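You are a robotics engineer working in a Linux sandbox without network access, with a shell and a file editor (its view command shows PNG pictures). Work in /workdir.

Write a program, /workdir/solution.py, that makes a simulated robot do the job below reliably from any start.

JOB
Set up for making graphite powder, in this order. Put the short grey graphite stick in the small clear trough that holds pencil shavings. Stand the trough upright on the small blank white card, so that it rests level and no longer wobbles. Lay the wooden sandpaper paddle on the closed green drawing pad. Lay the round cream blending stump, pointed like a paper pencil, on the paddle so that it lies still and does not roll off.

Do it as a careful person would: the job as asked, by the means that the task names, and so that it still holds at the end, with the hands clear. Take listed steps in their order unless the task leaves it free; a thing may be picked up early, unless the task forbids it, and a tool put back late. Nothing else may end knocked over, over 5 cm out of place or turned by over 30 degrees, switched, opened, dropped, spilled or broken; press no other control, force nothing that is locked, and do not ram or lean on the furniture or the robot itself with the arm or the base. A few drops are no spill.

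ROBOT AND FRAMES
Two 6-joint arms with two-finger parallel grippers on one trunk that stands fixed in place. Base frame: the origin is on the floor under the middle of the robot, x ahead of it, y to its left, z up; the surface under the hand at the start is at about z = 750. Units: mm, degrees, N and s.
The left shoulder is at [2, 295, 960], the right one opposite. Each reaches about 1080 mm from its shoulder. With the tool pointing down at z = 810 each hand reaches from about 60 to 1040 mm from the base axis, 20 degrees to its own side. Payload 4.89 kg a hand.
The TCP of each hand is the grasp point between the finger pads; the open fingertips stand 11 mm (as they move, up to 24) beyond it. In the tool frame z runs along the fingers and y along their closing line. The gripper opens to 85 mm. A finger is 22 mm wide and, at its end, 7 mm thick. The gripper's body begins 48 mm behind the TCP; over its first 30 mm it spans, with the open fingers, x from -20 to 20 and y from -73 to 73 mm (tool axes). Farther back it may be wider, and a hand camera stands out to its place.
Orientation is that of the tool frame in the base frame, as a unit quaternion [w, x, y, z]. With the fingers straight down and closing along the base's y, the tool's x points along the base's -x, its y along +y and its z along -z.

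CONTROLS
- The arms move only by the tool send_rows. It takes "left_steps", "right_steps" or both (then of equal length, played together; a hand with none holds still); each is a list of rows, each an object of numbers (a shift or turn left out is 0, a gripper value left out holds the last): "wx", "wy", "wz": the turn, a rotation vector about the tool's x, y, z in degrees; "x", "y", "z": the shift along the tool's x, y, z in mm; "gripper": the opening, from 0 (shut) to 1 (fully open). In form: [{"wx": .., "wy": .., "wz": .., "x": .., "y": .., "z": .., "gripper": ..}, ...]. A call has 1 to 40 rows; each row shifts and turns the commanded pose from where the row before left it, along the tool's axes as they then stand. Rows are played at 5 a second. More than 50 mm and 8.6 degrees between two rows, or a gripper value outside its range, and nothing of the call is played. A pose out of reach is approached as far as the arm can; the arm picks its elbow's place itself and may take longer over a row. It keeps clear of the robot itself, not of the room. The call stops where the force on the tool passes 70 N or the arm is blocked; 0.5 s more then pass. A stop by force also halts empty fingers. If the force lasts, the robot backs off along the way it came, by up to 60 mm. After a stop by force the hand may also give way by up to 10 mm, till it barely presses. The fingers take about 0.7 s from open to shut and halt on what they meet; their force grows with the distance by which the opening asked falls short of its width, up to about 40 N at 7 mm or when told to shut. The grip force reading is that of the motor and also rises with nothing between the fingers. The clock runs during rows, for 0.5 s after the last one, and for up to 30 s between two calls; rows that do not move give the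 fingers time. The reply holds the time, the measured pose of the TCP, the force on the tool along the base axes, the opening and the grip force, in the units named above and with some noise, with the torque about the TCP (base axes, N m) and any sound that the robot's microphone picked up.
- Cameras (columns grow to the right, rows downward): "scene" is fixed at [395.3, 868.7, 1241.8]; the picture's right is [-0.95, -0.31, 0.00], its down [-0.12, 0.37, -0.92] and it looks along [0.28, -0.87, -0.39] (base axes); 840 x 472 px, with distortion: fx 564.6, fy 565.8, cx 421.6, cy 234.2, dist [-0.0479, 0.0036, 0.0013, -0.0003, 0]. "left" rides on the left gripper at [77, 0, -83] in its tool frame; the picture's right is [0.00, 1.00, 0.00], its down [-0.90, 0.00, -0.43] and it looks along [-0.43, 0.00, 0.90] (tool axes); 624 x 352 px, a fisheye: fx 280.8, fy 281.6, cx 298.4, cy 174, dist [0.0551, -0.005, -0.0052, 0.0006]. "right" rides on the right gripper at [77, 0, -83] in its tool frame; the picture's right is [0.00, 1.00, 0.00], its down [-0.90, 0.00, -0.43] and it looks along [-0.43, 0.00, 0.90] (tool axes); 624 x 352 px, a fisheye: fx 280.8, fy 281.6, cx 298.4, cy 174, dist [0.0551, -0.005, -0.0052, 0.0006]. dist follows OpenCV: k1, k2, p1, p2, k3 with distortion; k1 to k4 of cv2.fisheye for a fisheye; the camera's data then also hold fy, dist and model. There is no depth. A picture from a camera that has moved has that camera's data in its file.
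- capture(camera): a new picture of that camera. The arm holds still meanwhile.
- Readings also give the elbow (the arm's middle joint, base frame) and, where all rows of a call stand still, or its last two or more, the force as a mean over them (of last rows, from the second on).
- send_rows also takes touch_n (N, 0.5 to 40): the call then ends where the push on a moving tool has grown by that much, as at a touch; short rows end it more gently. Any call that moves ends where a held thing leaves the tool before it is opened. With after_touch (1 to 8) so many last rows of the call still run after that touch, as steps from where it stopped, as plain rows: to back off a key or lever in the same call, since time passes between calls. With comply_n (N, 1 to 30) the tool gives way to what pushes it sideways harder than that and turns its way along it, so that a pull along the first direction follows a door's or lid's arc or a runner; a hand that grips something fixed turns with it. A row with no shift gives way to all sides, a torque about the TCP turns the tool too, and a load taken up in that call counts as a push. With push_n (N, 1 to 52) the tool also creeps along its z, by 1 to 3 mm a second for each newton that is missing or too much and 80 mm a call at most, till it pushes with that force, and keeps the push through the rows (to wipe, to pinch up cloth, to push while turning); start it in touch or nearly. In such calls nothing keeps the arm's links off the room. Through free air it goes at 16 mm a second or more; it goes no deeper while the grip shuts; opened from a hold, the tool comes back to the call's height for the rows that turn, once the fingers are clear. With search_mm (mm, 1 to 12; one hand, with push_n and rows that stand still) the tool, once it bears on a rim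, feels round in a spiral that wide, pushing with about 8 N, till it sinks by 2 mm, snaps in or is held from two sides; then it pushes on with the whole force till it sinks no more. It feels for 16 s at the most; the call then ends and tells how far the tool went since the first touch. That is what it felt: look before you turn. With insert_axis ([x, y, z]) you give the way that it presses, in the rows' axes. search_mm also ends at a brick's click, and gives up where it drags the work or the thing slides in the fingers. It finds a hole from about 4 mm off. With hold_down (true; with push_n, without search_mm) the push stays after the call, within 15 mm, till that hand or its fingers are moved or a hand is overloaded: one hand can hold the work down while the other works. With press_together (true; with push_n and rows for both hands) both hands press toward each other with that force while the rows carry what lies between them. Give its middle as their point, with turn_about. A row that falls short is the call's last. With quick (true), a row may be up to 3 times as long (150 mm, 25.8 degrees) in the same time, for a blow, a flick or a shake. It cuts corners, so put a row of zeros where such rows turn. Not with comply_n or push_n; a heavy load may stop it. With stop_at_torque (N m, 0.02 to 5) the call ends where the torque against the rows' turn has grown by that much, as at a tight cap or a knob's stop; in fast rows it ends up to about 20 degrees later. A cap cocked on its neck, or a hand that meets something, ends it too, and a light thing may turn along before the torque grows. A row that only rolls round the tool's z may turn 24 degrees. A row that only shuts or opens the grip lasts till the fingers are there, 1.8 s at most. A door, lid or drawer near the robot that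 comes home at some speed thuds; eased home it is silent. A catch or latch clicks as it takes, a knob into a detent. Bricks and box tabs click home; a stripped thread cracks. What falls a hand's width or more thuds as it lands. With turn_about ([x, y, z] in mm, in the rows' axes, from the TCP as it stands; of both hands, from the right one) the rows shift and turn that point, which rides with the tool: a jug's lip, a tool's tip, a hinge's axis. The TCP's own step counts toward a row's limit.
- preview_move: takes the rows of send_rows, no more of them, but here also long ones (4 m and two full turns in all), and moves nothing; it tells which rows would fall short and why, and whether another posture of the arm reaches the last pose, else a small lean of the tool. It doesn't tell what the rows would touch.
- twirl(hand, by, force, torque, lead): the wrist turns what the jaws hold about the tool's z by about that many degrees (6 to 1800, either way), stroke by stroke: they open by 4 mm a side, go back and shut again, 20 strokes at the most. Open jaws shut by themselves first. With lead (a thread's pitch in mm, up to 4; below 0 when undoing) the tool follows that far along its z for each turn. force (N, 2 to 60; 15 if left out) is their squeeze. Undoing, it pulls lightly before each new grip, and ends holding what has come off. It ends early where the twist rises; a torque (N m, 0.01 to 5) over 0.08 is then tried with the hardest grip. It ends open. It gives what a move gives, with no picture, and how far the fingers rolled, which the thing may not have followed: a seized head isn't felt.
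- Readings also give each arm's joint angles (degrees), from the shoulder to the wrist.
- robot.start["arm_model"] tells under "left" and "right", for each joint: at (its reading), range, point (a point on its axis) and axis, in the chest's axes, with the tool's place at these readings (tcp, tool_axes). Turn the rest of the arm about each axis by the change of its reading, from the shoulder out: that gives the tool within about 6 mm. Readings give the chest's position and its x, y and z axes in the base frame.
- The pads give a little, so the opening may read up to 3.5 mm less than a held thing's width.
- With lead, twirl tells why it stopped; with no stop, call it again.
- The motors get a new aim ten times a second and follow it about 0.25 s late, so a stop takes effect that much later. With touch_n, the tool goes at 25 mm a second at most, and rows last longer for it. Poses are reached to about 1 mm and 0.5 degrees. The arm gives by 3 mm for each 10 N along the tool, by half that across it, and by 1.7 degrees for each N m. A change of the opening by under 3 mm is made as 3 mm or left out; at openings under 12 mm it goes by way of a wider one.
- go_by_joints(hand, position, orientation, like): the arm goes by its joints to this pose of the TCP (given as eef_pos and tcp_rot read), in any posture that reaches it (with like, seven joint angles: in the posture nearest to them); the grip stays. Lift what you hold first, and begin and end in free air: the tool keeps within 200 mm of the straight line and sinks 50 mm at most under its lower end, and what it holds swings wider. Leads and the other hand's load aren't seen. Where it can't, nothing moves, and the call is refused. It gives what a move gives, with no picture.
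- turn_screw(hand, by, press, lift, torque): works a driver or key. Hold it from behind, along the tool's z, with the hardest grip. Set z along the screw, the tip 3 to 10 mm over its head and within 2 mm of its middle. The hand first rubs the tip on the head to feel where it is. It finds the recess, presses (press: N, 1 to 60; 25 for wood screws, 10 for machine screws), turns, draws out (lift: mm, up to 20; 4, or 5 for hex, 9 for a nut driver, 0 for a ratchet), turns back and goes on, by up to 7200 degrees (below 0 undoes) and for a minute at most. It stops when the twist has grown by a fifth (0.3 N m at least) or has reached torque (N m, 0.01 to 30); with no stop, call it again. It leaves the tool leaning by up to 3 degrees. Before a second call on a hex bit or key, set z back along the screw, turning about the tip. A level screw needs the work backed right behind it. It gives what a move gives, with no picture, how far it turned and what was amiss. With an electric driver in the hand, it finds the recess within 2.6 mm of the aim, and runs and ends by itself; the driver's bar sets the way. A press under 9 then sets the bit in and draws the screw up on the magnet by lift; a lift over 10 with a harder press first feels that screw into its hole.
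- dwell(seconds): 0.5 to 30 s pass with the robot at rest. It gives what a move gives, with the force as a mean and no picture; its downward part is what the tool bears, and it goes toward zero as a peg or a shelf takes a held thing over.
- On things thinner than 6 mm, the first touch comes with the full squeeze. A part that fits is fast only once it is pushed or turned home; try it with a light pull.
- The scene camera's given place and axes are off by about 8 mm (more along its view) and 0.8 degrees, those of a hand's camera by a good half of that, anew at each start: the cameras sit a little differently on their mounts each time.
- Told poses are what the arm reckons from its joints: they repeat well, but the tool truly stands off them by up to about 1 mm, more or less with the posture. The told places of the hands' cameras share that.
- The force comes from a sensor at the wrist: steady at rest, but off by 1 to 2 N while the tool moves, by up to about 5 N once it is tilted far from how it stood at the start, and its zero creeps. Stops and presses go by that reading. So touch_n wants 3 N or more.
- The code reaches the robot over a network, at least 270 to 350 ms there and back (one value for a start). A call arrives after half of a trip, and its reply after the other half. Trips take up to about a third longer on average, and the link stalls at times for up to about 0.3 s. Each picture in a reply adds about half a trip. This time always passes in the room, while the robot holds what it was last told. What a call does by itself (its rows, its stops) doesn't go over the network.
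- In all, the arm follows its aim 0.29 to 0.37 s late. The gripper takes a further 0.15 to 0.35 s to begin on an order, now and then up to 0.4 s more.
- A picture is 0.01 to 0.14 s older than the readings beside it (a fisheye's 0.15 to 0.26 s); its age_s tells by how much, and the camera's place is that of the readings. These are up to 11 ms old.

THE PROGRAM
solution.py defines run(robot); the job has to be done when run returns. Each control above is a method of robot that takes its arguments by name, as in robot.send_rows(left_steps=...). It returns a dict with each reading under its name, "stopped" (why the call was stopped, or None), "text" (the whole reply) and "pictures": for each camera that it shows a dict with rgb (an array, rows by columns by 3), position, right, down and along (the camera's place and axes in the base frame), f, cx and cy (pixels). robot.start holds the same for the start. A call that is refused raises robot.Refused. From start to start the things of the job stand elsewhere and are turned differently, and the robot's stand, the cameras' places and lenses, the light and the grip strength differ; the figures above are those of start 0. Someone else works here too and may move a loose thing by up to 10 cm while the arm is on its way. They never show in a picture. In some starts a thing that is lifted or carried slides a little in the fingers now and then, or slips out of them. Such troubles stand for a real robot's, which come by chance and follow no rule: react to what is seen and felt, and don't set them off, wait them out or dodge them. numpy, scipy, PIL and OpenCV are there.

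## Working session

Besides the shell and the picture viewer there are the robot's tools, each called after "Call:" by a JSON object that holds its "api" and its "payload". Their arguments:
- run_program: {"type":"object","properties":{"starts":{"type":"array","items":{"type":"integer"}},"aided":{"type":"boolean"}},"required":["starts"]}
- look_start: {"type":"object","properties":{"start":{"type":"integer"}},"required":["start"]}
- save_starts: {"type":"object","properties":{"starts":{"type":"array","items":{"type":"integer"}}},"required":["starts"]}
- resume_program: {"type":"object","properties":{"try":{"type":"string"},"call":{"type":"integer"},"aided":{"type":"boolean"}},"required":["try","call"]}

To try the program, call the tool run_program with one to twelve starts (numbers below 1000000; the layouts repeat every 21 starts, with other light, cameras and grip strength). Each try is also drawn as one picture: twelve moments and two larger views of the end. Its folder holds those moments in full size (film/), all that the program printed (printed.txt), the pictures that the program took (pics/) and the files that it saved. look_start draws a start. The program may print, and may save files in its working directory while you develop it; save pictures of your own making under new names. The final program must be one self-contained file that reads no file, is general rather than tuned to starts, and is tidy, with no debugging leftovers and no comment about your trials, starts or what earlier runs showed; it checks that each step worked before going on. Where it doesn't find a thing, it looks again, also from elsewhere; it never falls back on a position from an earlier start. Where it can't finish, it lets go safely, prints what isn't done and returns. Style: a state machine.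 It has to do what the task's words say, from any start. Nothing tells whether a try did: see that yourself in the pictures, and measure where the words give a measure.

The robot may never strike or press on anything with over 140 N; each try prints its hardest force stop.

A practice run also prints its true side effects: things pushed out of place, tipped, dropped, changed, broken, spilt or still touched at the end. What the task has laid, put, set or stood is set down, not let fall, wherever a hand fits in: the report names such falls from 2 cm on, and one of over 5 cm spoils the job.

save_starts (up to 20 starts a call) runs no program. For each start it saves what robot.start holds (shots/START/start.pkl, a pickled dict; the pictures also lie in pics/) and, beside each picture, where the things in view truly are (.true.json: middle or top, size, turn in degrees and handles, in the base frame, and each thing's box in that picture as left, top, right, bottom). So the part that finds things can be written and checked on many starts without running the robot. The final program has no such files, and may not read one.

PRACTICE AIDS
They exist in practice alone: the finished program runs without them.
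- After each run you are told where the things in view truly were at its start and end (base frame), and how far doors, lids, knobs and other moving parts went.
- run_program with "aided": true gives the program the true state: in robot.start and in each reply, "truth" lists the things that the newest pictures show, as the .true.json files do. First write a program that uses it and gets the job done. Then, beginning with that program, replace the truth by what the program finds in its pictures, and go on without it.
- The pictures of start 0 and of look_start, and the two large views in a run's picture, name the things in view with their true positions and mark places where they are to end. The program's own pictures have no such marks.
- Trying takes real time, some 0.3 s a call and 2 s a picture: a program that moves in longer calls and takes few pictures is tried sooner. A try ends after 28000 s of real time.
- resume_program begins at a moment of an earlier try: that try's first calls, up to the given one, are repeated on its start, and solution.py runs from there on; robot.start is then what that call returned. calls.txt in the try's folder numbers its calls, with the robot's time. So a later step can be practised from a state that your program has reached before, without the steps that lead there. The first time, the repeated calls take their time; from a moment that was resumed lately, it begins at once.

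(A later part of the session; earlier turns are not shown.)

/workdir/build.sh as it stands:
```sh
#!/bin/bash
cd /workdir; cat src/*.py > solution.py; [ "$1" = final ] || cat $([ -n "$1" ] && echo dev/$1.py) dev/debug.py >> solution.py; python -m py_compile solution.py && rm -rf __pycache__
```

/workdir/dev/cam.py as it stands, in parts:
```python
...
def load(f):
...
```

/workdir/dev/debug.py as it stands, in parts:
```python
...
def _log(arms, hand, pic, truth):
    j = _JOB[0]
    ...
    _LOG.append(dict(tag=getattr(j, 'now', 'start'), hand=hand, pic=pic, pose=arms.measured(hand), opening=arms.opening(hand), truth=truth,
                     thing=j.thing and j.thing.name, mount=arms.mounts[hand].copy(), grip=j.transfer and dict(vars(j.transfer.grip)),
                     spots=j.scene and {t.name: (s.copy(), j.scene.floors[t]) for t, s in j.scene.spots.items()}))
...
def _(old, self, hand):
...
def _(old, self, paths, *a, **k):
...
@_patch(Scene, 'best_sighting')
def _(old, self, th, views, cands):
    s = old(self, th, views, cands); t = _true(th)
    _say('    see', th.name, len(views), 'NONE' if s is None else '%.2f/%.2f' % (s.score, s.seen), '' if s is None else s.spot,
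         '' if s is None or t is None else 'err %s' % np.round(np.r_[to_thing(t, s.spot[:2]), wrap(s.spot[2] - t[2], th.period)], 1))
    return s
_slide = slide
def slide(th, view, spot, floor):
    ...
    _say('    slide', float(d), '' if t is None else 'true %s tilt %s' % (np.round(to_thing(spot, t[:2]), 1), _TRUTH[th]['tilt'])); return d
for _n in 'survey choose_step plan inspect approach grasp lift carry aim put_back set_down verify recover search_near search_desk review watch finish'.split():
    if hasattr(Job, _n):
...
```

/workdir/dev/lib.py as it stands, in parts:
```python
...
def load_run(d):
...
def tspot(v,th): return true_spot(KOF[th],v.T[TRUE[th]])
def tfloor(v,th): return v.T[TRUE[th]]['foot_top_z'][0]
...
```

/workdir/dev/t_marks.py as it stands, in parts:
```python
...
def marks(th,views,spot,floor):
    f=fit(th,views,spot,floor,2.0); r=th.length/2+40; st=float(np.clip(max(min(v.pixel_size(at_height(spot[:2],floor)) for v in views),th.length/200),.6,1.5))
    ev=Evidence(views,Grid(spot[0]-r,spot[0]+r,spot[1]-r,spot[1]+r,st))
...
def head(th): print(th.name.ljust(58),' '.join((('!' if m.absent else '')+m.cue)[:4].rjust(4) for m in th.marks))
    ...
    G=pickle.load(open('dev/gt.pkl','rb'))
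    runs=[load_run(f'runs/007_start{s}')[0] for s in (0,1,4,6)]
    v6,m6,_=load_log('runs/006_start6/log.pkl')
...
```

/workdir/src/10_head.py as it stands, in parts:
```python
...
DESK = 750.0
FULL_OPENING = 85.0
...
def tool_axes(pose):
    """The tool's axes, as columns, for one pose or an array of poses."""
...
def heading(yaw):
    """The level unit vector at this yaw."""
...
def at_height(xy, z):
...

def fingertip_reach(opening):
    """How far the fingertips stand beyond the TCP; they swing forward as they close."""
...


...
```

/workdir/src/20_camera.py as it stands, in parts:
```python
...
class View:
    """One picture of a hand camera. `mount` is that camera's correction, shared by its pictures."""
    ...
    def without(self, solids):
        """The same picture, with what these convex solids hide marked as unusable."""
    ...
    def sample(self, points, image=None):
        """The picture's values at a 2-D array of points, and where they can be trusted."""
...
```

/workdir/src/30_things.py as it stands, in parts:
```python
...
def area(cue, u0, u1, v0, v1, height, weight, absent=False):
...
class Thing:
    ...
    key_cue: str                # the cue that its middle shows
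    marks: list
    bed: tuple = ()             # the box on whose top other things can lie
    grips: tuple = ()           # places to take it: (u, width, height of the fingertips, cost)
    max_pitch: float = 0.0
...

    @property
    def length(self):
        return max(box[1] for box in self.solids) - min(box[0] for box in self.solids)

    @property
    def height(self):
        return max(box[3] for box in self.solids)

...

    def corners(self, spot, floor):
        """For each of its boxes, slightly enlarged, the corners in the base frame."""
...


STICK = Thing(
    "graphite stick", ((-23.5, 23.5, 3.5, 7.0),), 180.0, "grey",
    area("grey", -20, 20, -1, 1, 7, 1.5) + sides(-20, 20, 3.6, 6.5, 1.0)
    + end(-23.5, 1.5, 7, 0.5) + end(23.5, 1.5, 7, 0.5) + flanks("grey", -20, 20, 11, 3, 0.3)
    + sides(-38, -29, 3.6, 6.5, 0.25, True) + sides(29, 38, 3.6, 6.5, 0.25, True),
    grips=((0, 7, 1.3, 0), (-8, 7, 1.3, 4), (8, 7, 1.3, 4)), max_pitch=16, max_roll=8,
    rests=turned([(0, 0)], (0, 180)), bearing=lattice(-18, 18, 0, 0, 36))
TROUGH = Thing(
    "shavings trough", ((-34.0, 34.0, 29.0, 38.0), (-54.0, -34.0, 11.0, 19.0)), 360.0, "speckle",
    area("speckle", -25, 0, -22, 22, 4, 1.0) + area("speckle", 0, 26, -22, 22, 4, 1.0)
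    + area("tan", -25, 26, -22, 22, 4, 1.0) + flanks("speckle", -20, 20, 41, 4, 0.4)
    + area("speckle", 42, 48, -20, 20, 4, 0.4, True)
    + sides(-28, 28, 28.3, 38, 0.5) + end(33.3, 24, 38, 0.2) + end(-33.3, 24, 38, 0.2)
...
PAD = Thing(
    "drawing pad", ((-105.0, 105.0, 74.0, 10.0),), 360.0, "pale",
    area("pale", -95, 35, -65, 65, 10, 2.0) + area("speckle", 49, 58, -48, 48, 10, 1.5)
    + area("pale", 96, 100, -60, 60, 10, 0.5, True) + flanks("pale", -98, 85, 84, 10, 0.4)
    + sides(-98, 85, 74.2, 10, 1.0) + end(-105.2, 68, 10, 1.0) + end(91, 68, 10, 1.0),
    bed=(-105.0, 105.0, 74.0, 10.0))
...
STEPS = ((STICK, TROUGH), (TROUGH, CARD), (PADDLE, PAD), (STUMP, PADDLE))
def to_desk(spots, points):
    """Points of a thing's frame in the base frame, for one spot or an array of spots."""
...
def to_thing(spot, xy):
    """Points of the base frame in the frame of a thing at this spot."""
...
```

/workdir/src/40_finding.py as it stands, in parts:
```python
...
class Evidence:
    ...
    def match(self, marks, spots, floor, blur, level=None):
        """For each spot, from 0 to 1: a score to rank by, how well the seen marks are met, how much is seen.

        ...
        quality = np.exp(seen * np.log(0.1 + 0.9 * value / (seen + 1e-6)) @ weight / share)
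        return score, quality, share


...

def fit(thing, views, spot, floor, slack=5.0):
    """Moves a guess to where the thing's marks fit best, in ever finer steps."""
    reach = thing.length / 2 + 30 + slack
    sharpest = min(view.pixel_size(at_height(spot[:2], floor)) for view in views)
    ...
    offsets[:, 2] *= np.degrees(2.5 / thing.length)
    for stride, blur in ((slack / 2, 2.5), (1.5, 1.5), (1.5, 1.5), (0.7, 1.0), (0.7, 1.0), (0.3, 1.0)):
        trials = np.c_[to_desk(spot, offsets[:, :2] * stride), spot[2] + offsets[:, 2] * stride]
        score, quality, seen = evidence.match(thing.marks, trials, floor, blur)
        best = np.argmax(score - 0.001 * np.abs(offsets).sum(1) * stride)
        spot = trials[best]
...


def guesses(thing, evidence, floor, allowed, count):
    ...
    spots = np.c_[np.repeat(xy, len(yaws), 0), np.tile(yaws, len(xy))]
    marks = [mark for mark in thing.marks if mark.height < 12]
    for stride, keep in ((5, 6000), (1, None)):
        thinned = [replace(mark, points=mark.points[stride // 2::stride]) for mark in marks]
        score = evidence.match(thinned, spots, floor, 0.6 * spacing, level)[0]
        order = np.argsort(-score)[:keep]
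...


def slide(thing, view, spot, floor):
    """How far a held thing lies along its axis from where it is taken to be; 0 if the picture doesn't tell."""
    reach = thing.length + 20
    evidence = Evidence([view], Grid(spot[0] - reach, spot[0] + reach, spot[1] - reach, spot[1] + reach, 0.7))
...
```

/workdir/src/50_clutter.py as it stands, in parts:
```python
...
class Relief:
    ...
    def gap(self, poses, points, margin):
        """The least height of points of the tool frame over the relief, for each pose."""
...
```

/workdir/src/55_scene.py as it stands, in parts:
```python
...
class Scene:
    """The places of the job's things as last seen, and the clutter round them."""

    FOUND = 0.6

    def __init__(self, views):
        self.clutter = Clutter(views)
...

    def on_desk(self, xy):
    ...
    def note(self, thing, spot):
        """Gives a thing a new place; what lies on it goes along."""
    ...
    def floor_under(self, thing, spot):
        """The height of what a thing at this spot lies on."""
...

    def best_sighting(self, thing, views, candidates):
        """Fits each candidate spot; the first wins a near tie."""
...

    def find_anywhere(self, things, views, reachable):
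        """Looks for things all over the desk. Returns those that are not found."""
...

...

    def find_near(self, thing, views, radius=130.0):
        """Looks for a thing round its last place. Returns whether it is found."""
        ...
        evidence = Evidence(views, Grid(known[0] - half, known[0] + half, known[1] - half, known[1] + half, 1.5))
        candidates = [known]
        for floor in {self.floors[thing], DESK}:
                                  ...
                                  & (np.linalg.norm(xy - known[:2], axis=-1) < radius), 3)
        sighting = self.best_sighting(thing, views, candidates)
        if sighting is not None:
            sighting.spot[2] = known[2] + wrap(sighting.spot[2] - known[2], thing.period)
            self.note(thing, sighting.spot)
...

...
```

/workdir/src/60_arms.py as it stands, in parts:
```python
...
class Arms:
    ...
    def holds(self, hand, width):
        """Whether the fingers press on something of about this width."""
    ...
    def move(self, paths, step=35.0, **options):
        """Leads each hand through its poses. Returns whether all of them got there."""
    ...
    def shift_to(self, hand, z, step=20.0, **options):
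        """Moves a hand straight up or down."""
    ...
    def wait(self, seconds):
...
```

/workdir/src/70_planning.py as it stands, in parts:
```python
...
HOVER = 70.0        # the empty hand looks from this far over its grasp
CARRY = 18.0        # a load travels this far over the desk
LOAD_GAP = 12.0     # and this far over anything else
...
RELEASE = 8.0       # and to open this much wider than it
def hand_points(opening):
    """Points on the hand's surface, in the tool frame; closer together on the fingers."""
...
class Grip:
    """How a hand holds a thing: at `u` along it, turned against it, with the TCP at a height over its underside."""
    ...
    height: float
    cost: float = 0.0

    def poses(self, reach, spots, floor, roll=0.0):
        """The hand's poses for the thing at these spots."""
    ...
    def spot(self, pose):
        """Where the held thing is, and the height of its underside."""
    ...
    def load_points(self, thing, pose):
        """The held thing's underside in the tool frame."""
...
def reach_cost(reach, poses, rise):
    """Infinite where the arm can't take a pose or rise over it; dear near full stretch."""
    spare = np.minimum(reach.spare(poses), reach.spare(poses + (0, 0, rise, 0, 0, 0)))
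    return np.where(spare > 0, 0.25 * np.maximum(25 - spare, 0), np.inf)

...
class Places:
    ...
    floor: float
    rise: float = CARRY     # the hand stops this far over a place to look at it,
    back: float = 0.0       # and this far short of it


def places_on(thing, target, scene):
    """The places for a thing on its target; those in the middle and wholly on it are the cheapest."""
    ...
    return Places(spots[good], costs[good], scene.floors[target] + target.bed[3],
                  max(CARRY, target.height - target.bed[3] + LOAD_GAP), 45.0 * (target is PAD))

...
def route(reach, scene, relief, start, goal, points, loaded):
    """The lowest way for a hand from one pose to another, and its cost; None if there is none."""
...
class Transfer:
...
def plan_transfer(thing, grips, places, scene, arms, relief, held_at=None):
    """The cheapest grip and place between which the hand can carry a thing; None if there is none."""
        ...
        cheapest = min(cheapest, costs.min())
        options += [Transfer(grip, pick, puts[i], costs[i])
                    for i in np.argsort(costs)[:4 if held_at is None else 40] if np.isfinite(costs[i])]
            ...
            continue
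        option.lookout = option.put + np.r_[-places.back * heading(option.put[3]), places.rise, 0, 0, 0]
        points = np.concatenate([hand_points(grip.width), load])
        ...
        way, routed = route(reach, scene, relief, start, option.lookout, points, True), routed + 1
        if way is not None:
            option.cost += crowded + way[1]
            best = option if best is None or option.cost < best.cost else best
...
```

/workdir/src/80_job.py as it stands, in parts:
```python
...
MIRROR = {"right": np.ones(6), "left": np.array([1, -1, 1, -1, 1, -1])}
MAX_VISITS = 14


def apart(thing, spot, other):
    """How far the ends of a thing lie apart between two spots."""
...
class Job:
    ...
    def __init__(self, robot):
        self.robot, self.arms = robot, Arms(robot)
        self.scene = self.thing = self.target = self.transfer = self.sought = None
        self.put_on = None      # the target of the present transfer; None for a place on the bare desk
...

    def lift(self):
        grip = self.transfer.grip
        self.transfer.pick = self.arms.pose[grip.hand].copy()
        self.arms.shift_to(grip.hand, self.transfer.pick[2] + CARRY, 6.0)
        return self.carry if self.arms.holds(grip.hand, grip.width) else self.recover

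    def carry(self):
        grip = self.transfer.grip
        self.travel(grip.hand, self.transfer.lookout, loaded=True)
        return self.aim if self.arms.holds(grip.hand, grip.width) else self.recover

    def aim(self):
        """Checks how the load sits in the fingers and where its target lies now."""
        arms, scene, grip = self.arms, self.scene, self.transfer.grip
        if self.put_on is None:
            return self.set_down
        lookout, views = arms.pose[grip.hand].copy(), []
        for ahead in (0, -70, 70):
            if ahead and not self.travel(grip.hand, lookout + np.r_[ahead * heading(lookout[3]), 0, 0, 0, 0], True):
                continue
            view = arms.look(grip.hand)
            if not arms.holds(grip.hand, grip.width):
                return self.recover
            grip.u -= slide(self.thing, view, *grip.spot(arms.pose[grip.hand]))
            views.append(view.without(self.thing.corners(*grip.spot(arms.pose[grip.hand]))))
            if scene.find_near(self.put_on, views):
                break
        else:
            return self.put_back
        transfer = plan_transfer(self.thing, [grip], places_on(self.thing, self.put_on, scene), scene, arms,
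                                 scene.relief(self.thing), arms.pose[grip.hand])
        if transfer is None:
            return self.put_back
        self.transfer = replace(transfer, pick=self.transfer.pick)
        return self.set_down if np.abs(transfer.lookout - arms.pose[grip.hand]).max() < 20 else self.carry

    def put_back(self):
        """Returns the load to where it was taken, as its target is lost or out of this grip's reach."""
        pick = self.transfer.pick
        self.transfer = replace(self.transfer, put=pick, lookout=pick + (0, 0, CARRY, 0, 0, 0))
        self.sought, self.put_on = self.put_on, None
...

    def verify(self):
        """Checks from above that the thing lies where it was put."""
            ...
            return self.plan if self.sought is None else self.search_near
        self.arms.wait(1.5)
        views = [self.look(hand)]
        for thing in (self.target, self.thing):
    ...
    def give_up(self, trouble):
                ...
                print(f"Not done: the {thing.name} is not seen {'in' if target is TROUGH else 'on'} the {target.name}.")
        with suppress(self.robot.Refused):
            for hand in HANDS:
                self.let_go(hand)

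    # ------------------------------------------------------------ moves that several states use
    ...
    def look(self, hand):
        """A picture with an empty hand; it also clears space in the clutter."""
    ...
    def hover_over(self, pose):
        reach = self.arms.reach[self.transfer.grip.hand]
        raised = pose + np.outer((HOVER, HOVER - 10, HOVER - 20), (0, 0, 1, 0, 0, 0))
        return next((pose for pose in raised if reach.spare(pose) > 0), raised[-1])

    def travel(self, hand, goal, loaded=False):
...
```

View /workdir/view/a.png

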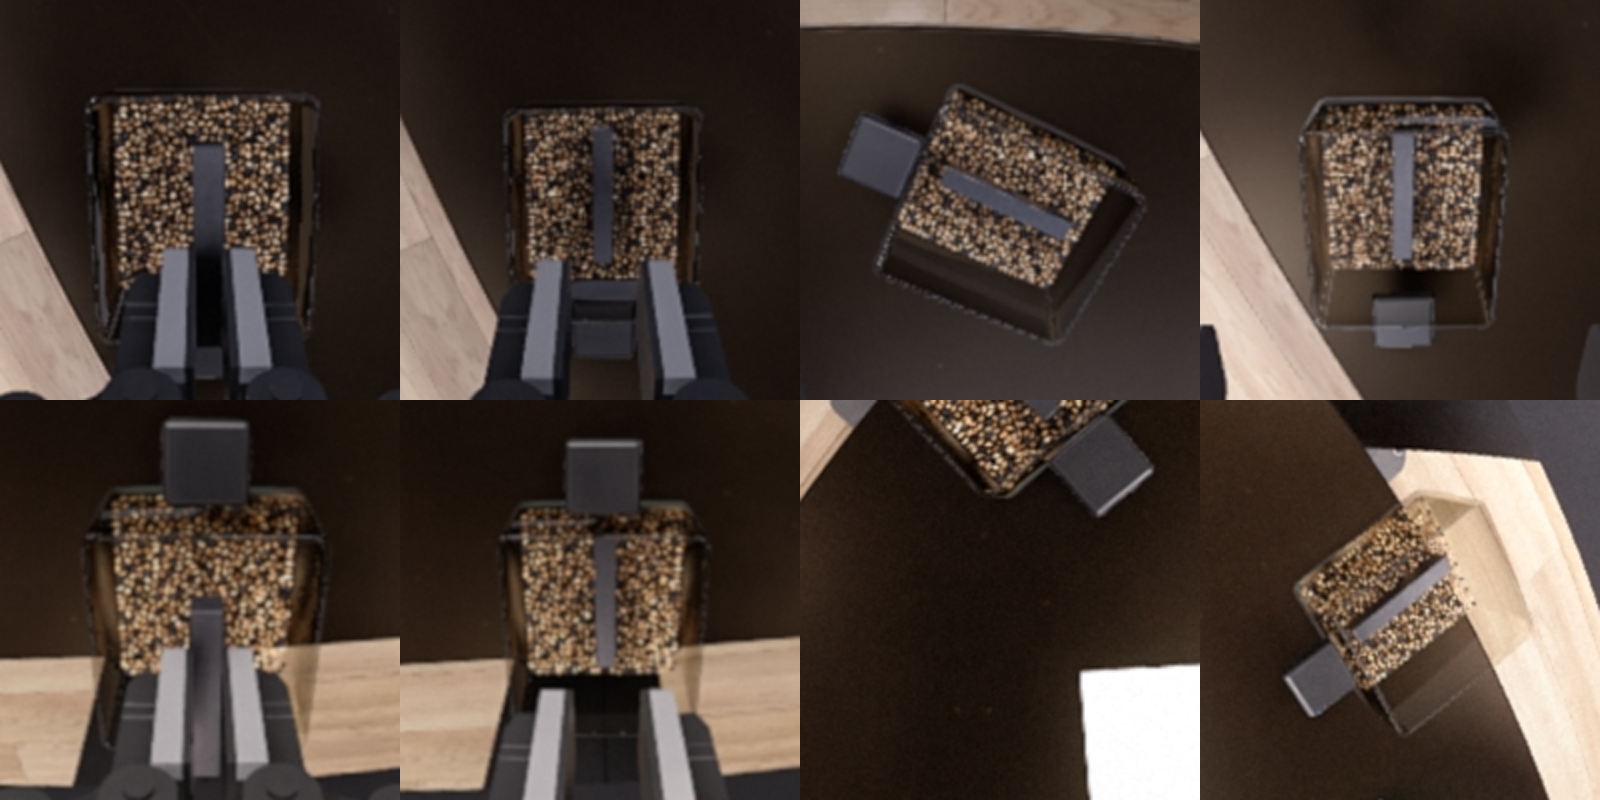

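```bash
cd /workdir && cat > dev/t_look.py <<'E'
import sys; sys.path.insert(0,'dev')
from lib import *
log=pickle.load(open('runs/007_start0/log.pkl','rb')); pic=dict(log[17]['pic']); pose0=log[17]['pose']
R0=tool_axes(pose0); loc=R0.T@(np.array(pic['position'])-pose0[:3]); ax=[R0.T@np.array(pic[k]) for k in('right','down','along')]
def fake(pose,opening):
    R=tool_axes(pose); p=dict(pic,position=pose[:3]+R@loc,right=R@ax[0],down=R@ax[1],along=R@ax[2])
    return View('right',p,pose,opening,np.full(6,1e-6))
for (th,ta),tips in zip(STEPS,(1.3,15,1.3,1.3)):
  for flip in (0,180):
    u,w=th.grips[0][:2]; g=Grip('right',u,w,w+20,flip,0,0,tips+fingertip_reach(w))
    rest=th.rests[0]; rise=max(CARRY,ta.height-ta.bed[3]+LOAD_GAP)
    class Rc: unwound=staticmethod(lambda p:p)
    put=g.poses(Rc,rest,DESK+ta.bed[3])[0]
    print(th.name,'->',ta.name,'flip',flip,' ahead:',list(range(-75,106,15)))
    for aside in (0,25,50):
        row=[]
        for ahead in range(-75,106,15):
            pose=put+np.r_[ahead*heading(put[3])+aside*heading(put[3]+90),rise,0,0,0]
            v=fake(pose,w).without(th.corners(*g.spot(pose)))
            row.append(sum(m.weight*v.sample(at_height(m.points,DESK+m.height)[None])[1].mean() for m in ta.marks)/sum(m.weight for m in ta.marks))
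        print('   aside',aside,np.round(row,2))
E
python dev/t_look.py
```

```text
graphite stick -> shavings trough flip 0  ahead: [-75, -60, -45, -30, -15, 0, 15, 30, 45, 60, 75, 90, 105]
   aside 0 [0.05 0.07 0.2  0.44 0.61 0.76 0.87 0.92 0.98 0.81 0.7  0.54 0.37]
   aside 25 [0.16 0.29 0.43 0.56 0.67 0.79 0.88 0.94 0.99 0.83 0.71 0.56 0.37]
   aside 50 [0.36 0.51 0.62 0.75 0.85 0.92 0.98 1.   1.   0.85 0.72 0.58 0.4 ]
graphite stick -> shavings trough flip 180  ahead: [-75, -60, -45, -30, -15, 0, 15, 30, 45, 60, 75, 90, 105]
   aside 0 [0.03 0.11 0.22 0.36 0.47 0.6  0.7  0.74 0.85 0.9  0.87 0.71 0.54]
   aside 25 [0.11 0.19 0.28 0.39 0.5  0.64 0.76 0.85 0.99 0.97 0.87 0.72 0.53]
   aside 50 [0.2  0.35 0.45 0.58 0.65 0.86 0.98 1.   1.   0.98 0.88 0.74 0.57]
shavings trough -> white card flip 0  ahead: [-75, -60, -45, -30, -15, 0, 15, 30, 45, 60, 75, 90, 105]
   aside 0 [0.03 0.08 0.2  0.29 0.39 0.45 0.49 0.4  0.4  0.38 0.35 0.36 0.37]
   aside 25 [0.11 0.14 0.22 0.3  0.42 0.47 0.51 0.43 0.4  0.4  0.39 0.38 0.38]
   aside 50 [0.18 0.24 0.32 0.37 0.46 0.52 0.58 0.5  0.47 0.46 0.43 0.42 0.41]
shavings trough -> white card flip 180  ahead: [-75, -60, -45, -30, -15, 0, 15, 30, 45, 60, 75, 90, 105]
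   aside 0 [0.01 0.03 0.11 0.3  0.35 0.42 0.5  0.47 0.4  0.43 0.4  0.37 0.37]
   aside 25 [0.08 0.11 0.18 0.32 0.38 0.45 0.53 0.48 0.42 0.45 0.41 0.39 0.41]
   aside 50 [0.16 0.2  0.27 0.38 0.44 0.52 0.59 0.59 0.51 0.53 0.49 0.44 0.45]
sandpaper paddle -> drawing pad flip 0  ahead: [-75, -60, -45, -30, -15, 0, 15, 30, 45, 60, 75, 90, 105]
   aside 0 [0.28 0.31 0.35 0.39 0.39 0.34 0.34 0.36 0.46 0.44 0.43 0.42 0.39]
   aside 25 [0.27 0.32 0.35 0.4  0.39 0.36 0.4  0.38 0.44 0.45 0.43 0.44 0.4 ]
   aside 50 [0.3  0.34 0.37 0.41 0.41 0.39 0.44 0.45 0.49 0.5  0.47 0.47 0.44]
sandpaper paddle -> drawing pad flip 180  ahead: [-75, -60, -45, -30, -15, 0, 15, 30, 45, 60, 75, 90, 105]
   aside 0 [0.19 0.25 0.32 0.4  0.42 0.53 0.5  0.45 0.51 0.37 0.36 0.38 0.36]
   aside 25 [0.24 0.28 0.33 0.4  0.42 0.52 0.5  0.45 0.51 0.37 0.37 0.36 0.35]
   aside 50 [0.29 0.35 0.39 0.45 0.48 0.58 0.58 0.49 0.53 0.43 0.38 0.39 0.37]
blending stump -> sandpaper paddle flip 0  ahead: [-75, -60, -45, -30, -15, 0, 15, 30, 45, 60, 75, 90, 105]
   aside 0 [0.17 0.24 0.32 0.35 0.35 0.34 0.35 0.33 0.32 0.39 0.34 0.3  0.25]
   aside 25 [0.32 0.39 0.45 0.5  0.49 0.47 0.45 0.41 0.39 0.47 0.44 0.4  0.34]
   aside 50 [0.43 0.5  0.55 0.63 0.64 0.64 0.63 0.65 0.61 0.57 0.53 0.44 0.37]
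blending stump -> sandpaper paddle flip 180  ahead: [-75, -60, -45, -30, -15, 0, 15, 30, 45, 60, 75, 90, 105]
   aside 0 [0.   0.   0.05 0.11 0.16 0.25 0.37 0.41 0.37 0.34 0.34 0.33 0.34]
   aside 25 [0.09 0.17 0.24 0.3  0.35 0.4  0.44 0.47 0.45 0.45 0.46 0.45 0.46]
   aside 50 [0.2  0.28 0.36 0.44 0.49 0.57 0.61 0.65 0.64 0.64 0.66 0.66 0.59]
```

```bash
cd /workdir && sed -i 's/for aside in (0,25,50)/for aside in (60,80,100,120)/; s/range(-75,106,15)/range(-30,76,15)/g' dev/t_look.py && python dev/t_look.py
```

```text
graphite stick -> shavings trough flip 0  ahead: [-30, -15, 0, 15, 30, 45, 60, 75]
   aside 60 [0.86 0.94 0.98 1.   1.   1.   0.87 0.73]
   aside 80 [0.93 0.98 0.99 1.   1.   1.   0.9  0.75]
   aside 100 [0.96 1.   1.   1.   1.   1.   0.94 0.77]
   aside 120 [1.   1.   1.   1.   1.   1.   0.99 0.83]
graphite stick -> shavings trough flip 180  ahead: [-30, -15, 0, 15, 30, 45, 60, 75]
   aside 60 [0.68 0.72 0.91 1.   1.   1.   0.98 0.89]
   aside 80 [0.76 0.84 0.96 1.   1.   1.   0.99 0.92]
   aside 100 [0.93 1.   1.   1.   1.   1.   1.   0.95]
   aside 120 [1.   1.   1.   1.   1.   1.   1.   0.96]
shavings trough -> white card flip 0  ahead: [-30, -15, 0, 15, 30, 45, 60, 75]
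   aside 60 [0.41 0.48 0.54 0.62 0.54 0.51 0.49 0.48]
   aside 80 [0.49 0.57 0.61 0.72 0.68 0.61 0.6  0.56]
   aside 100 [0.56 0.63 0.68 0.81 0.78 0.71 0.68 0.63]
   aside 120 [0.65 0.72 0.78 0.91 0.91 0.78 0.7  0.65]
shavings trough -> white card flip 180  ahead: [-30, -15, 0, 15, 30, 45, 60, 75]
   aside 60 [0.39 0.46 0.53 0.6  0.63 0.54 0.55 0.51]
   aside 80 [0.43 0.51 0.58 0.64 0.73 0.64 0.62 0.58]
   aside 100 [0.51 0.58 0.65 0.72 0.82 0.75 0.7  0.66]
   aside 120 [0.61 0.67 0.74 0.82 0.92 0.86 0.75 0.69]
sandpaper paddle -> drawing pad flip 0  ahead: [-30, -15, 0, 15, 30, 45, 60, 75]
   aside 60 [0.38 0.41 0.37 0.44 0.44 0.48 0.48 0.46]
   aside 80 [0.44 0.45 0.43 0.47 0.47 0.52 0.5  0.48]
   aside 100 [0.58 0.62 0.59 0.62 0.6  0.61 0.6  0.58]
   aside 120 [0.67 0.68 0.66 0.64 0.63 0.64 0.62 0.59]
sandpaper paddle -> drawing pad flip 180  ahead: [-30, -15, 0, 15, 30, 45, 60, 75]
   aside 60 [0.45 0.48 0.55 0.57 0.46 0.49 0.41 0.34]
   aside 80 [0.53 0.55 0.6  0.62 0.54 0.53 0.46 0.37]
   aside 100 [0.62 0.65 0.7  0.73 0.62 0.61 0.57 0.46]
   aside 120 [0.68 0.71 0.75 0.76 0.67 0.64 0.61 0.5 ]
blending stump -> sandpaper paddle flip 0  ahead: [-30, -15, 0, 15, 30, 45, 60, 75]
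   aside 60 [0.64 0.66 0.66 0.65 0.66 0.61 0.57 0.53]
   aside 80 [0.72 0.75 0.73 0.72 0.71 0.63 0.58 0.54]
   aside 100 [0.85 0.92 0.89 0.81 0.74 0.65 0.59 0.57]
   aside 120 [0.94 1.   0.93 0.84 0.76 0.68 0.6  0.57]
blending stump -> sandpaper paddle flip 180  ahead: [-30, -15, 0, 15, 30, 45, 60, 75]
   aside 60 [0.44 0.51 0.57 0.61 0.67 0.68 0.66 0.68]
   aside 80 [0.5  0.55 0.62 0.67 0.75 0.78 0.73 0.73]
   aside 100 [0.6  0.66 0.73 0.81 0.88 0.9  0.84 0.78]
   aside 120 [0.66 0.74 0.82 0.9  1.   0.97 0.87 0.8 ]
```

```bash
cd /workdir && python - <<'E'
import re
def sub(f,a,b,n=1):
    s=open(f).read(); assert s.count(a)>=1,(f,a); open(f,'w').write(s.replace(a,b) if n==0 else s.replace(a,b,n))
f='src/30_things.py'
sub(f,"    marks: list\n","    marks: list\n    other_marks: list = ()      # its looks on a background that hides the usual marks\n")
sub(f,"    grips=((0, 7, 1.3, 0), (-8","""    area("grey", -20, 20, -1, 1, 7, 1.5) + area("tan", -20, 20, -1, 1, 7, 1.0, True)
    + [mark for v in (-8, 8) for cue in ("tan", "speckle") for mark in area(cue, -20, 20, v - 1, v + 1, 2, 0.4)]
    + area("tan", -28, -26, -2, 2, 4, 0.15) + area("tan", 26, 28, -2, 2, 4, 0.15),
    grips=((0, 7, 1.3, 0), (-8""")
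sub(f,"""    @property
    def length(self):""","""    @property
    def looks(self):
        return [marks for marks in (self.marks, self.other_marks) if marks]

    @property
    def length(self):""")
f='src/40_finding.py'
sub(f,"""        return score, quality, share
""","""        return np.array([score, quality, share])

    def best_match(self, looks, *where):
        \"\"\"For each spot, the match of the look that fits best there.\"\"\"
        matches = np.array([self.match(marks, *where) for marks in looks])
        return np.take_along_axis(matches, matches[:, :1].argmax(0)[None], 0)[0]
""")
sub(f,"def fit(thing, views, spot, floor, slack=5.0):\n    \"\"\"Moves a guess to where the thing's marks fit best, in ever finer steps.\"\"\"\n    reach = thing.length / 2 + 30 + slack",
 "def fit(thing, views, spot, floor, inertia=0.001):\n    \"\"\"Moves a guess to where the thing's marks fit best; each mm has to gain `inertia` in score.\"\"\"\n    reach = thing.length / 2 + 35")
sub(f,"((slack / 2, 2.5), (1.5","((2.5, 2.5), (1.5")
sub(f,"""evidence.match(thing.marks, trials, floor, blur)
        best = np.argmax(score - 0.001 * np.abs""","""evidence.best_match(thing.looks, trials, floor, blur)
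        best = np.argmax(score - inertia * np.abs""")
sub(f,"""    marks = [mark for mark in thing.marks if mark.height < 12]
""","")
sub(f,"""        thinned = [replace(mark, points=mark.points[stride // 2::stride]) for mark in marks]
        score = evidence.match(thinned,""","""        thinned = [[replace(mark, points=mark.points[stride // 2::stride]) for mark in marks if mark.height < 12]
                   for marks in thing.looks]
        score = evidence.best_match(thinned,""")
s=open(f).read(); open(f,'w').write(s[:s.index("\n\ndef slide(")])
f='src/55_scene.py'
sub(f,"    FOUND = 0.6\n\n","")
s=open(f).read(); a=s.index("    def best_sighting"); b=s.index("    def find_anywhere")
s=s[:a]+'''    def best_sighting(self, thing, views, candidates, known=None):
        """The most credible of the candidate spots; less is asked of a thing's known spot."""
        sightings = [fit(thing, views, spot, self.floor_under(thing, spot)) for spot in candidates]
        best = max((s for s in sightings if s.score > 0.66), key=lambda s: s.score, default=None)
        if known is not None:
            stayed = fit(thing, views, known, self.floors[thing], inertia=0.003)
            if stayed.quality > 0.6 and stayed.seen > 0.3 and (best is None or best.score < stayed.score + 0.06):
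                return stayed
        return best

'''+s[b:]
open(f,'w').write(s)
sub(f,"candidates = [known]","candidates = []")
sub(f,"self.best_sighting(thing, views, candidates)\n        if sighting is not None:\n            sighting.spot[2]","self.best_sighting(thing, views, candidates, known)\n        if sighting is not None:\n            sighting.spot[2]")
f='src/70_planning.py'
sub(f,"""    rise: float = CARRY     # the hand stops this far over a place to look at it,
    back: float = 0.0       # and this far short of it
""","""    rise: float = CARRY     # the load arrives this far over a place
""")
sub(f,"LOAD_GAP), 45.0 * (target is PAD))","LOAD_GAP))")
sub(f,"    cost: float\n    lookout: np.ndarray = None\n","    rise: float\n    cost: float\n")
sub(f,"Transfer(grip, pick, puts[i], costs[i])","Transfer(grip, pick, puts[i], places.rise, costs[i])")
s=open(f).read(); a=s.index("        option.lookout = option.put"); b=s.index("        if way is not None:\n            option.cost")
s=s[:a]+'''        start, goal = raised(option.pick, CARRY * (held_at is None)), raised(option.put, option.rise)
        way = route(reach, scene, relief, start, goal, np.concatenate([hand_points(grip.width), load]), True)
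        routed += 1
'''+s[b:]
open(f,'w').write(s)
sub(f,'''    """Infinite where the arm can't take a pose or rise over it; dear near full stretch."""
    spare = np.minimum(reach.spare(poses), reach.spare(poses + (0, 0, rise, 0, 0, 0)))
    return np.where(spare > 0, 0.25 * np.maximum(25 - spare, 0), np.inf)''','''    """Infinite where the arm can't take a pose or rise over it; dear near full stretch and across the middle."""
    spare = np.minimum(reach.spare(poses), reach.spare(raised(poses, rise)))
    across = np.maximum(-np.sign(reach.base[1]) * poses[..., 1] - 100, 0)
    return np.where(spare > 0, 0.25 * np.maximum(25 - spare, 0) + 0.03 * across, np.inf)''')
sub('src/10_head.py',"def fingertip_reach(","def raised(poses, by):\n    return poses + np.array([0, 0, by, 0, 0, 0])\n\n\ndef fingertip_reach(")
f='src/80_job.py'
sub(f,"MAX_VISITS = 14\n","""# Where a loaded hand stops, (ahead of, beside) the place for its load, so that its camera sees past the load.
LOOKOUTS = ((20, 105), (20, -105), (30, 55), (30, -55), (110, 0), (30, 0), (0, 0))
MAX_VISITS = 14
""")
sub(f,"self.transfer = self.sought = None","self.transfer = self.sought = self.looking_hand = None")
s=open(f).read(); a=s.index("    def lift(self)"); b=s.index("    def verify(self)")
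s=s[:a]+'''    def lift(self):
        grip = self.transfer.grip
        self.transfer.pick = self.arms.pose[grip.hand].copy()
        grip.height = self.transfer.pick[2] - self.scene.floors[self.thing]
        self.arms.shift_to(grip.hand, self.transfer.pick[2] + CARRY, 6.0)
        if not self.loaded():
            return self.recover
        return self.carry if self.put_on is None else self.aim

    def aim(self):
        """Takes the load up to its target and checks where that lies now."""
        arms, scene, grip = self.arms, self.scene, self.transfer.grip
        planned, views = scene.spots[self.put_on], []
        for pose in self.lookouts():
            self.travel(grip.hand, pose, loaded=True)
            if not self.loaded():
                return self.recover
            views.append(arms.look(grip.hand).without(self.thing.corners(*grip.spot(arms.pose[grip.hand]))))
            if scene.find_near(self.put_on, views):
                break
        else:
            return self.put_back
        transfer = plan_transfer(self.thing, [grip], places_on(self.thing, self.put_on, scene), scene, arms,
                                 scene.relief(self.thing), arms.pose[grip.hand])
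        if transfer is None:
            return self.put_back
        self.transfer = replace(transfer, pick=self.transfer.pick)
        return self.carry if apart(self.put_on, scene.spots[self.put_on], planned) < 10 else self.aim

    def carry(self):
        arrived = self.travel(self.transfer.grip.hand, raised(self.transfer.put, self.transfer.rise), loaded=True)
        if not self.loaded():
            return self.recover
        return self.set_down if arrived else self.put_back

    def put_back(self):
        """Returns the load to where it was taken, so that the empty hand can look at the target."""
        self.transfer = replace(self.transfer, put=self.transfer.pick, rise=CARRY)
        self.sought, self.put_on = self.target, None
        return self.carry

    def set_down(self):
        """Lowers the load until it bears on something, and lets go there."""
        arms, grip, put = self.arms, self.transfer.grip, self.transfer.put
        touched = not (arms.shift_to(grip.hand, put[2] + 7, 4.0, touch_n=4)
                       and arms.shift_to(grip.hand, put[2] - 5, 1.0, touch_n=3))
        if touched and 2.5 < arms.pose[grip.hand][2] - put[2] < 16 and self.loaded():
            arms.shift_to(grip.hand, put[2] - 1, 1.0, touch_n=8)
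        if not self.loaded():
            return self.recover
        if not touched or arms.pose[grip.hand][2] - put[2] > 12:
            arms.shift_to(grip.hand, put[2] + self.transfer.rise, 8.0)
            return self.put_back
        arms.grip(grip.hand, grip.width + RELEASE)
        self.scene.note(self.thing, grip.spot(arms.pose[grip.hand])[0])
        arms.wait(0.5)
        arms.shift_to(grip.hand, arms.pose[grip.hand][2] + 15, 5.0)
        arms.move({grip.hand: self.hover_over(put)}, 20.0)
        return self.verify

'''+s[b:]
open(f,'w').write(s)
sub(f,"""        self.arms.wait(1.5)
        views""","""        if self.scene.relief(None).gap(self.arms.pose[hand][None], hand_points(FULL_OPENING), 8)[0] > 5:
            self.arms.grip(hand, FULL_OPENING)
        self.arms.wait(1.0)
        views""")
sub(f,"""        with suppress(self.robot.Refused):
            for hand""","""        with suppress(self.robot.Refused):
            if self.transfer and self.loaded():
                self.travel(self.transfer.grip.hand, raised(self.transfer.pick, CARRY), loaded=True)
            for hand""")
sub(f,"""        raised = pose + np.outer((HOVER, HOVER - 10, HOVER - 20), (0, 0, 1, 0, 0, 0))
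        return next((pose for pose in raised if reach.spare(pose) > 0), raised[-1])
""","""        poses = [raised(pose, by) for by in (HOVER, HOVER - 10, HOVER - 20)]
        return next((pose for pose in poses if reach.spare(pose) > 0), poses[-1])

    def lookouts(self):
        \"\"\"Yields the lookouts that are free and over the desk, first those on the hand's side of the target.\"\"\"
        grip, put = self.transfer.grip, self.transfer.put
        relief, frame = self.scene.relief(self.thing), put[[0, 1, 3]]
        points = np.concatenate([hand_points(grip.width), grip.load_points(self.thing, put)])
        side = np.copysign(1, to_thing(frame, self.arms.pose[grip.hand][:2])[1])
        for xy in to_desk(frame, np.multiply(LOOKOUTS, (1, side))):
            pose = np.r_[xy, put[2] + CARRY, put[3:]]
            pose[2] += max(LOAD_GAP - relief.gap(pose[None], points, 8)[0], 0)
            if (pose[2] < put[2] + self.transfer.rise + 15 and self.arms.reach[grip.hand].spare(pose) > 0
                    and self.scene.on_desk(xy - (25, 0))):
                yield pose

    def loaded(self):
        return self.arms.holds(self.transfer.grip.hand, self.transfer.grip.width)
""")
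f='dev/debug.py'
s=open(f).read(); a=s.index("_slide = slide"); b=s.index("for _n in"); s=s[:a]+s[b:]
s=s.replace("def _(old, self, th, views, cands):\n    s = old(self, th, views, cands)","def _(old, self, th, views, cands, known=None):\n    s = old(self, th, views, cands, known)")
s=s.replace("'%.2f/%.2f' % (s.score, s.seen)","'s%.2f q%.2f v%.2f' % (s.score, s.quality, s.seen)")
s=s.replace("mount=arms.mounts[hand].copy()","mount=arms.mounts[hand]")
open(f,'w').write(s)
sub('dev/t_marks.py',"fit(th,views,spot,floor,2.0)","fit(th,views,spot,floor,0.003)")
E
cat > /tmp/a.py <<'E'
import sys; sys.path.insert(0,'dev')
from lib import *
from t_marks import marks,head
alt=replace(STICK,marks=STICK.other_marks,other_marks=())
head(alt)
for s in (0,4):
    views,m=load_run(f'runs/007_start{s}')
    for i in (18,19,20,21):
        v=views[i]; print(s,i,v.tag.ljust(12),marks(alt,[v],tspot(v,STICK),tfloor(v,STICK)))
for s in (0,4,6):
    views,m=load_run(f'runs/007_start{s}')
    sc=Scene(views[:16]); sc.note(TROUGH,tspot(views[15],TROUGH)); sc.note(STICK,tspot(views[15],TROUGH))
    print('empty',fit(STICK,views[:16],sc.spots[STICK],754), fit(STICK,[views[17].without(STICK.corners(*views[17].grip.spot(views[17].pose)))],sc.spots[STICK],754))
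E
python /tmp/a.py; ./build.sh
```

```text
graphite stick                                             grey !tan  tan spec  tan spec  tan  tan
0 18 verify       s0.91 q0.92 v0.97 [0.  1.2 0. ]        92   98   84  100   70  100   87   93
0 19 search_near  s0.97 q0.97 v1.00 [-0.   0.7  0. ]     99   99  100  100   95  100   96   59
0 20 approach     s0.98 q0.98 v1.00 [0.  1.2 0. ]        99   98  100  100  100  100   87   86
0 21 aim          s0.92 q0.92 v1.00 [2.5 0.8 0. ]       100  100   97   99   94   98  100    1
4 18 verify       s0.88 q0.88 v1.00 [ 1.8 -0.7 -0.9]     94   69  100  100  100  100   95   32
4 19 approach     s0.59 q0.90 v0.11 [2.2 0.  0. ]        --   --   --   --   --   --   --   89
4 20 search_near  s0.94 q0.94 v1.00 [ 0.  -0.3  0. ]     97   77  100  100   94   99  100   98
4 21 approach     s0.89 q0.89 v1.00 [ 2.5 -0.8  0. ]     93   68   99  100  100  100   94   56
empty Sighting(spot=array([ 490.92, -399.26,   67.  ]), score=np.float64(0.32029733961884777), quality=np.float64(0.320297492438828), seen=np.float64(1.0000009363314022)) Sighting(spot=array([ 493.5 , -399.59,   67.  ]), score=np.float64(0.6075181872108868), quality=np.float64(0.983972850922116), seen=np.float64(0.15906025727036613))
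empty Sighting(spot=array([266.02, -36.3 , 176.  ]), score=np.float64(0.2697511051977871), quality=np.float64(0.26975132067609753), seen=np.float64(1.0000009363314022)) Sighting(spot=array([254.63, -31.5 , 176.  ]), score=np.float64(0.5979026256414958), quality=np.float64(0.9047471824352469), seen=np.float64(0.13675677477128667))
empty Sighting(spot=array([ 431.36, -119.82,  181.  ]), score=np.float64(0.38866266212676326), quality=np.float64(0.38866274075281143), seen=np.float64(1.0000009363314022)) Sighting(spot=array([ 429.47, -125.96,  181.  ]), score=np.float64(0.6005505213578461), quality=np.float64(0.9232870653794185), seen=np.float64(0.14286715379916673))
```

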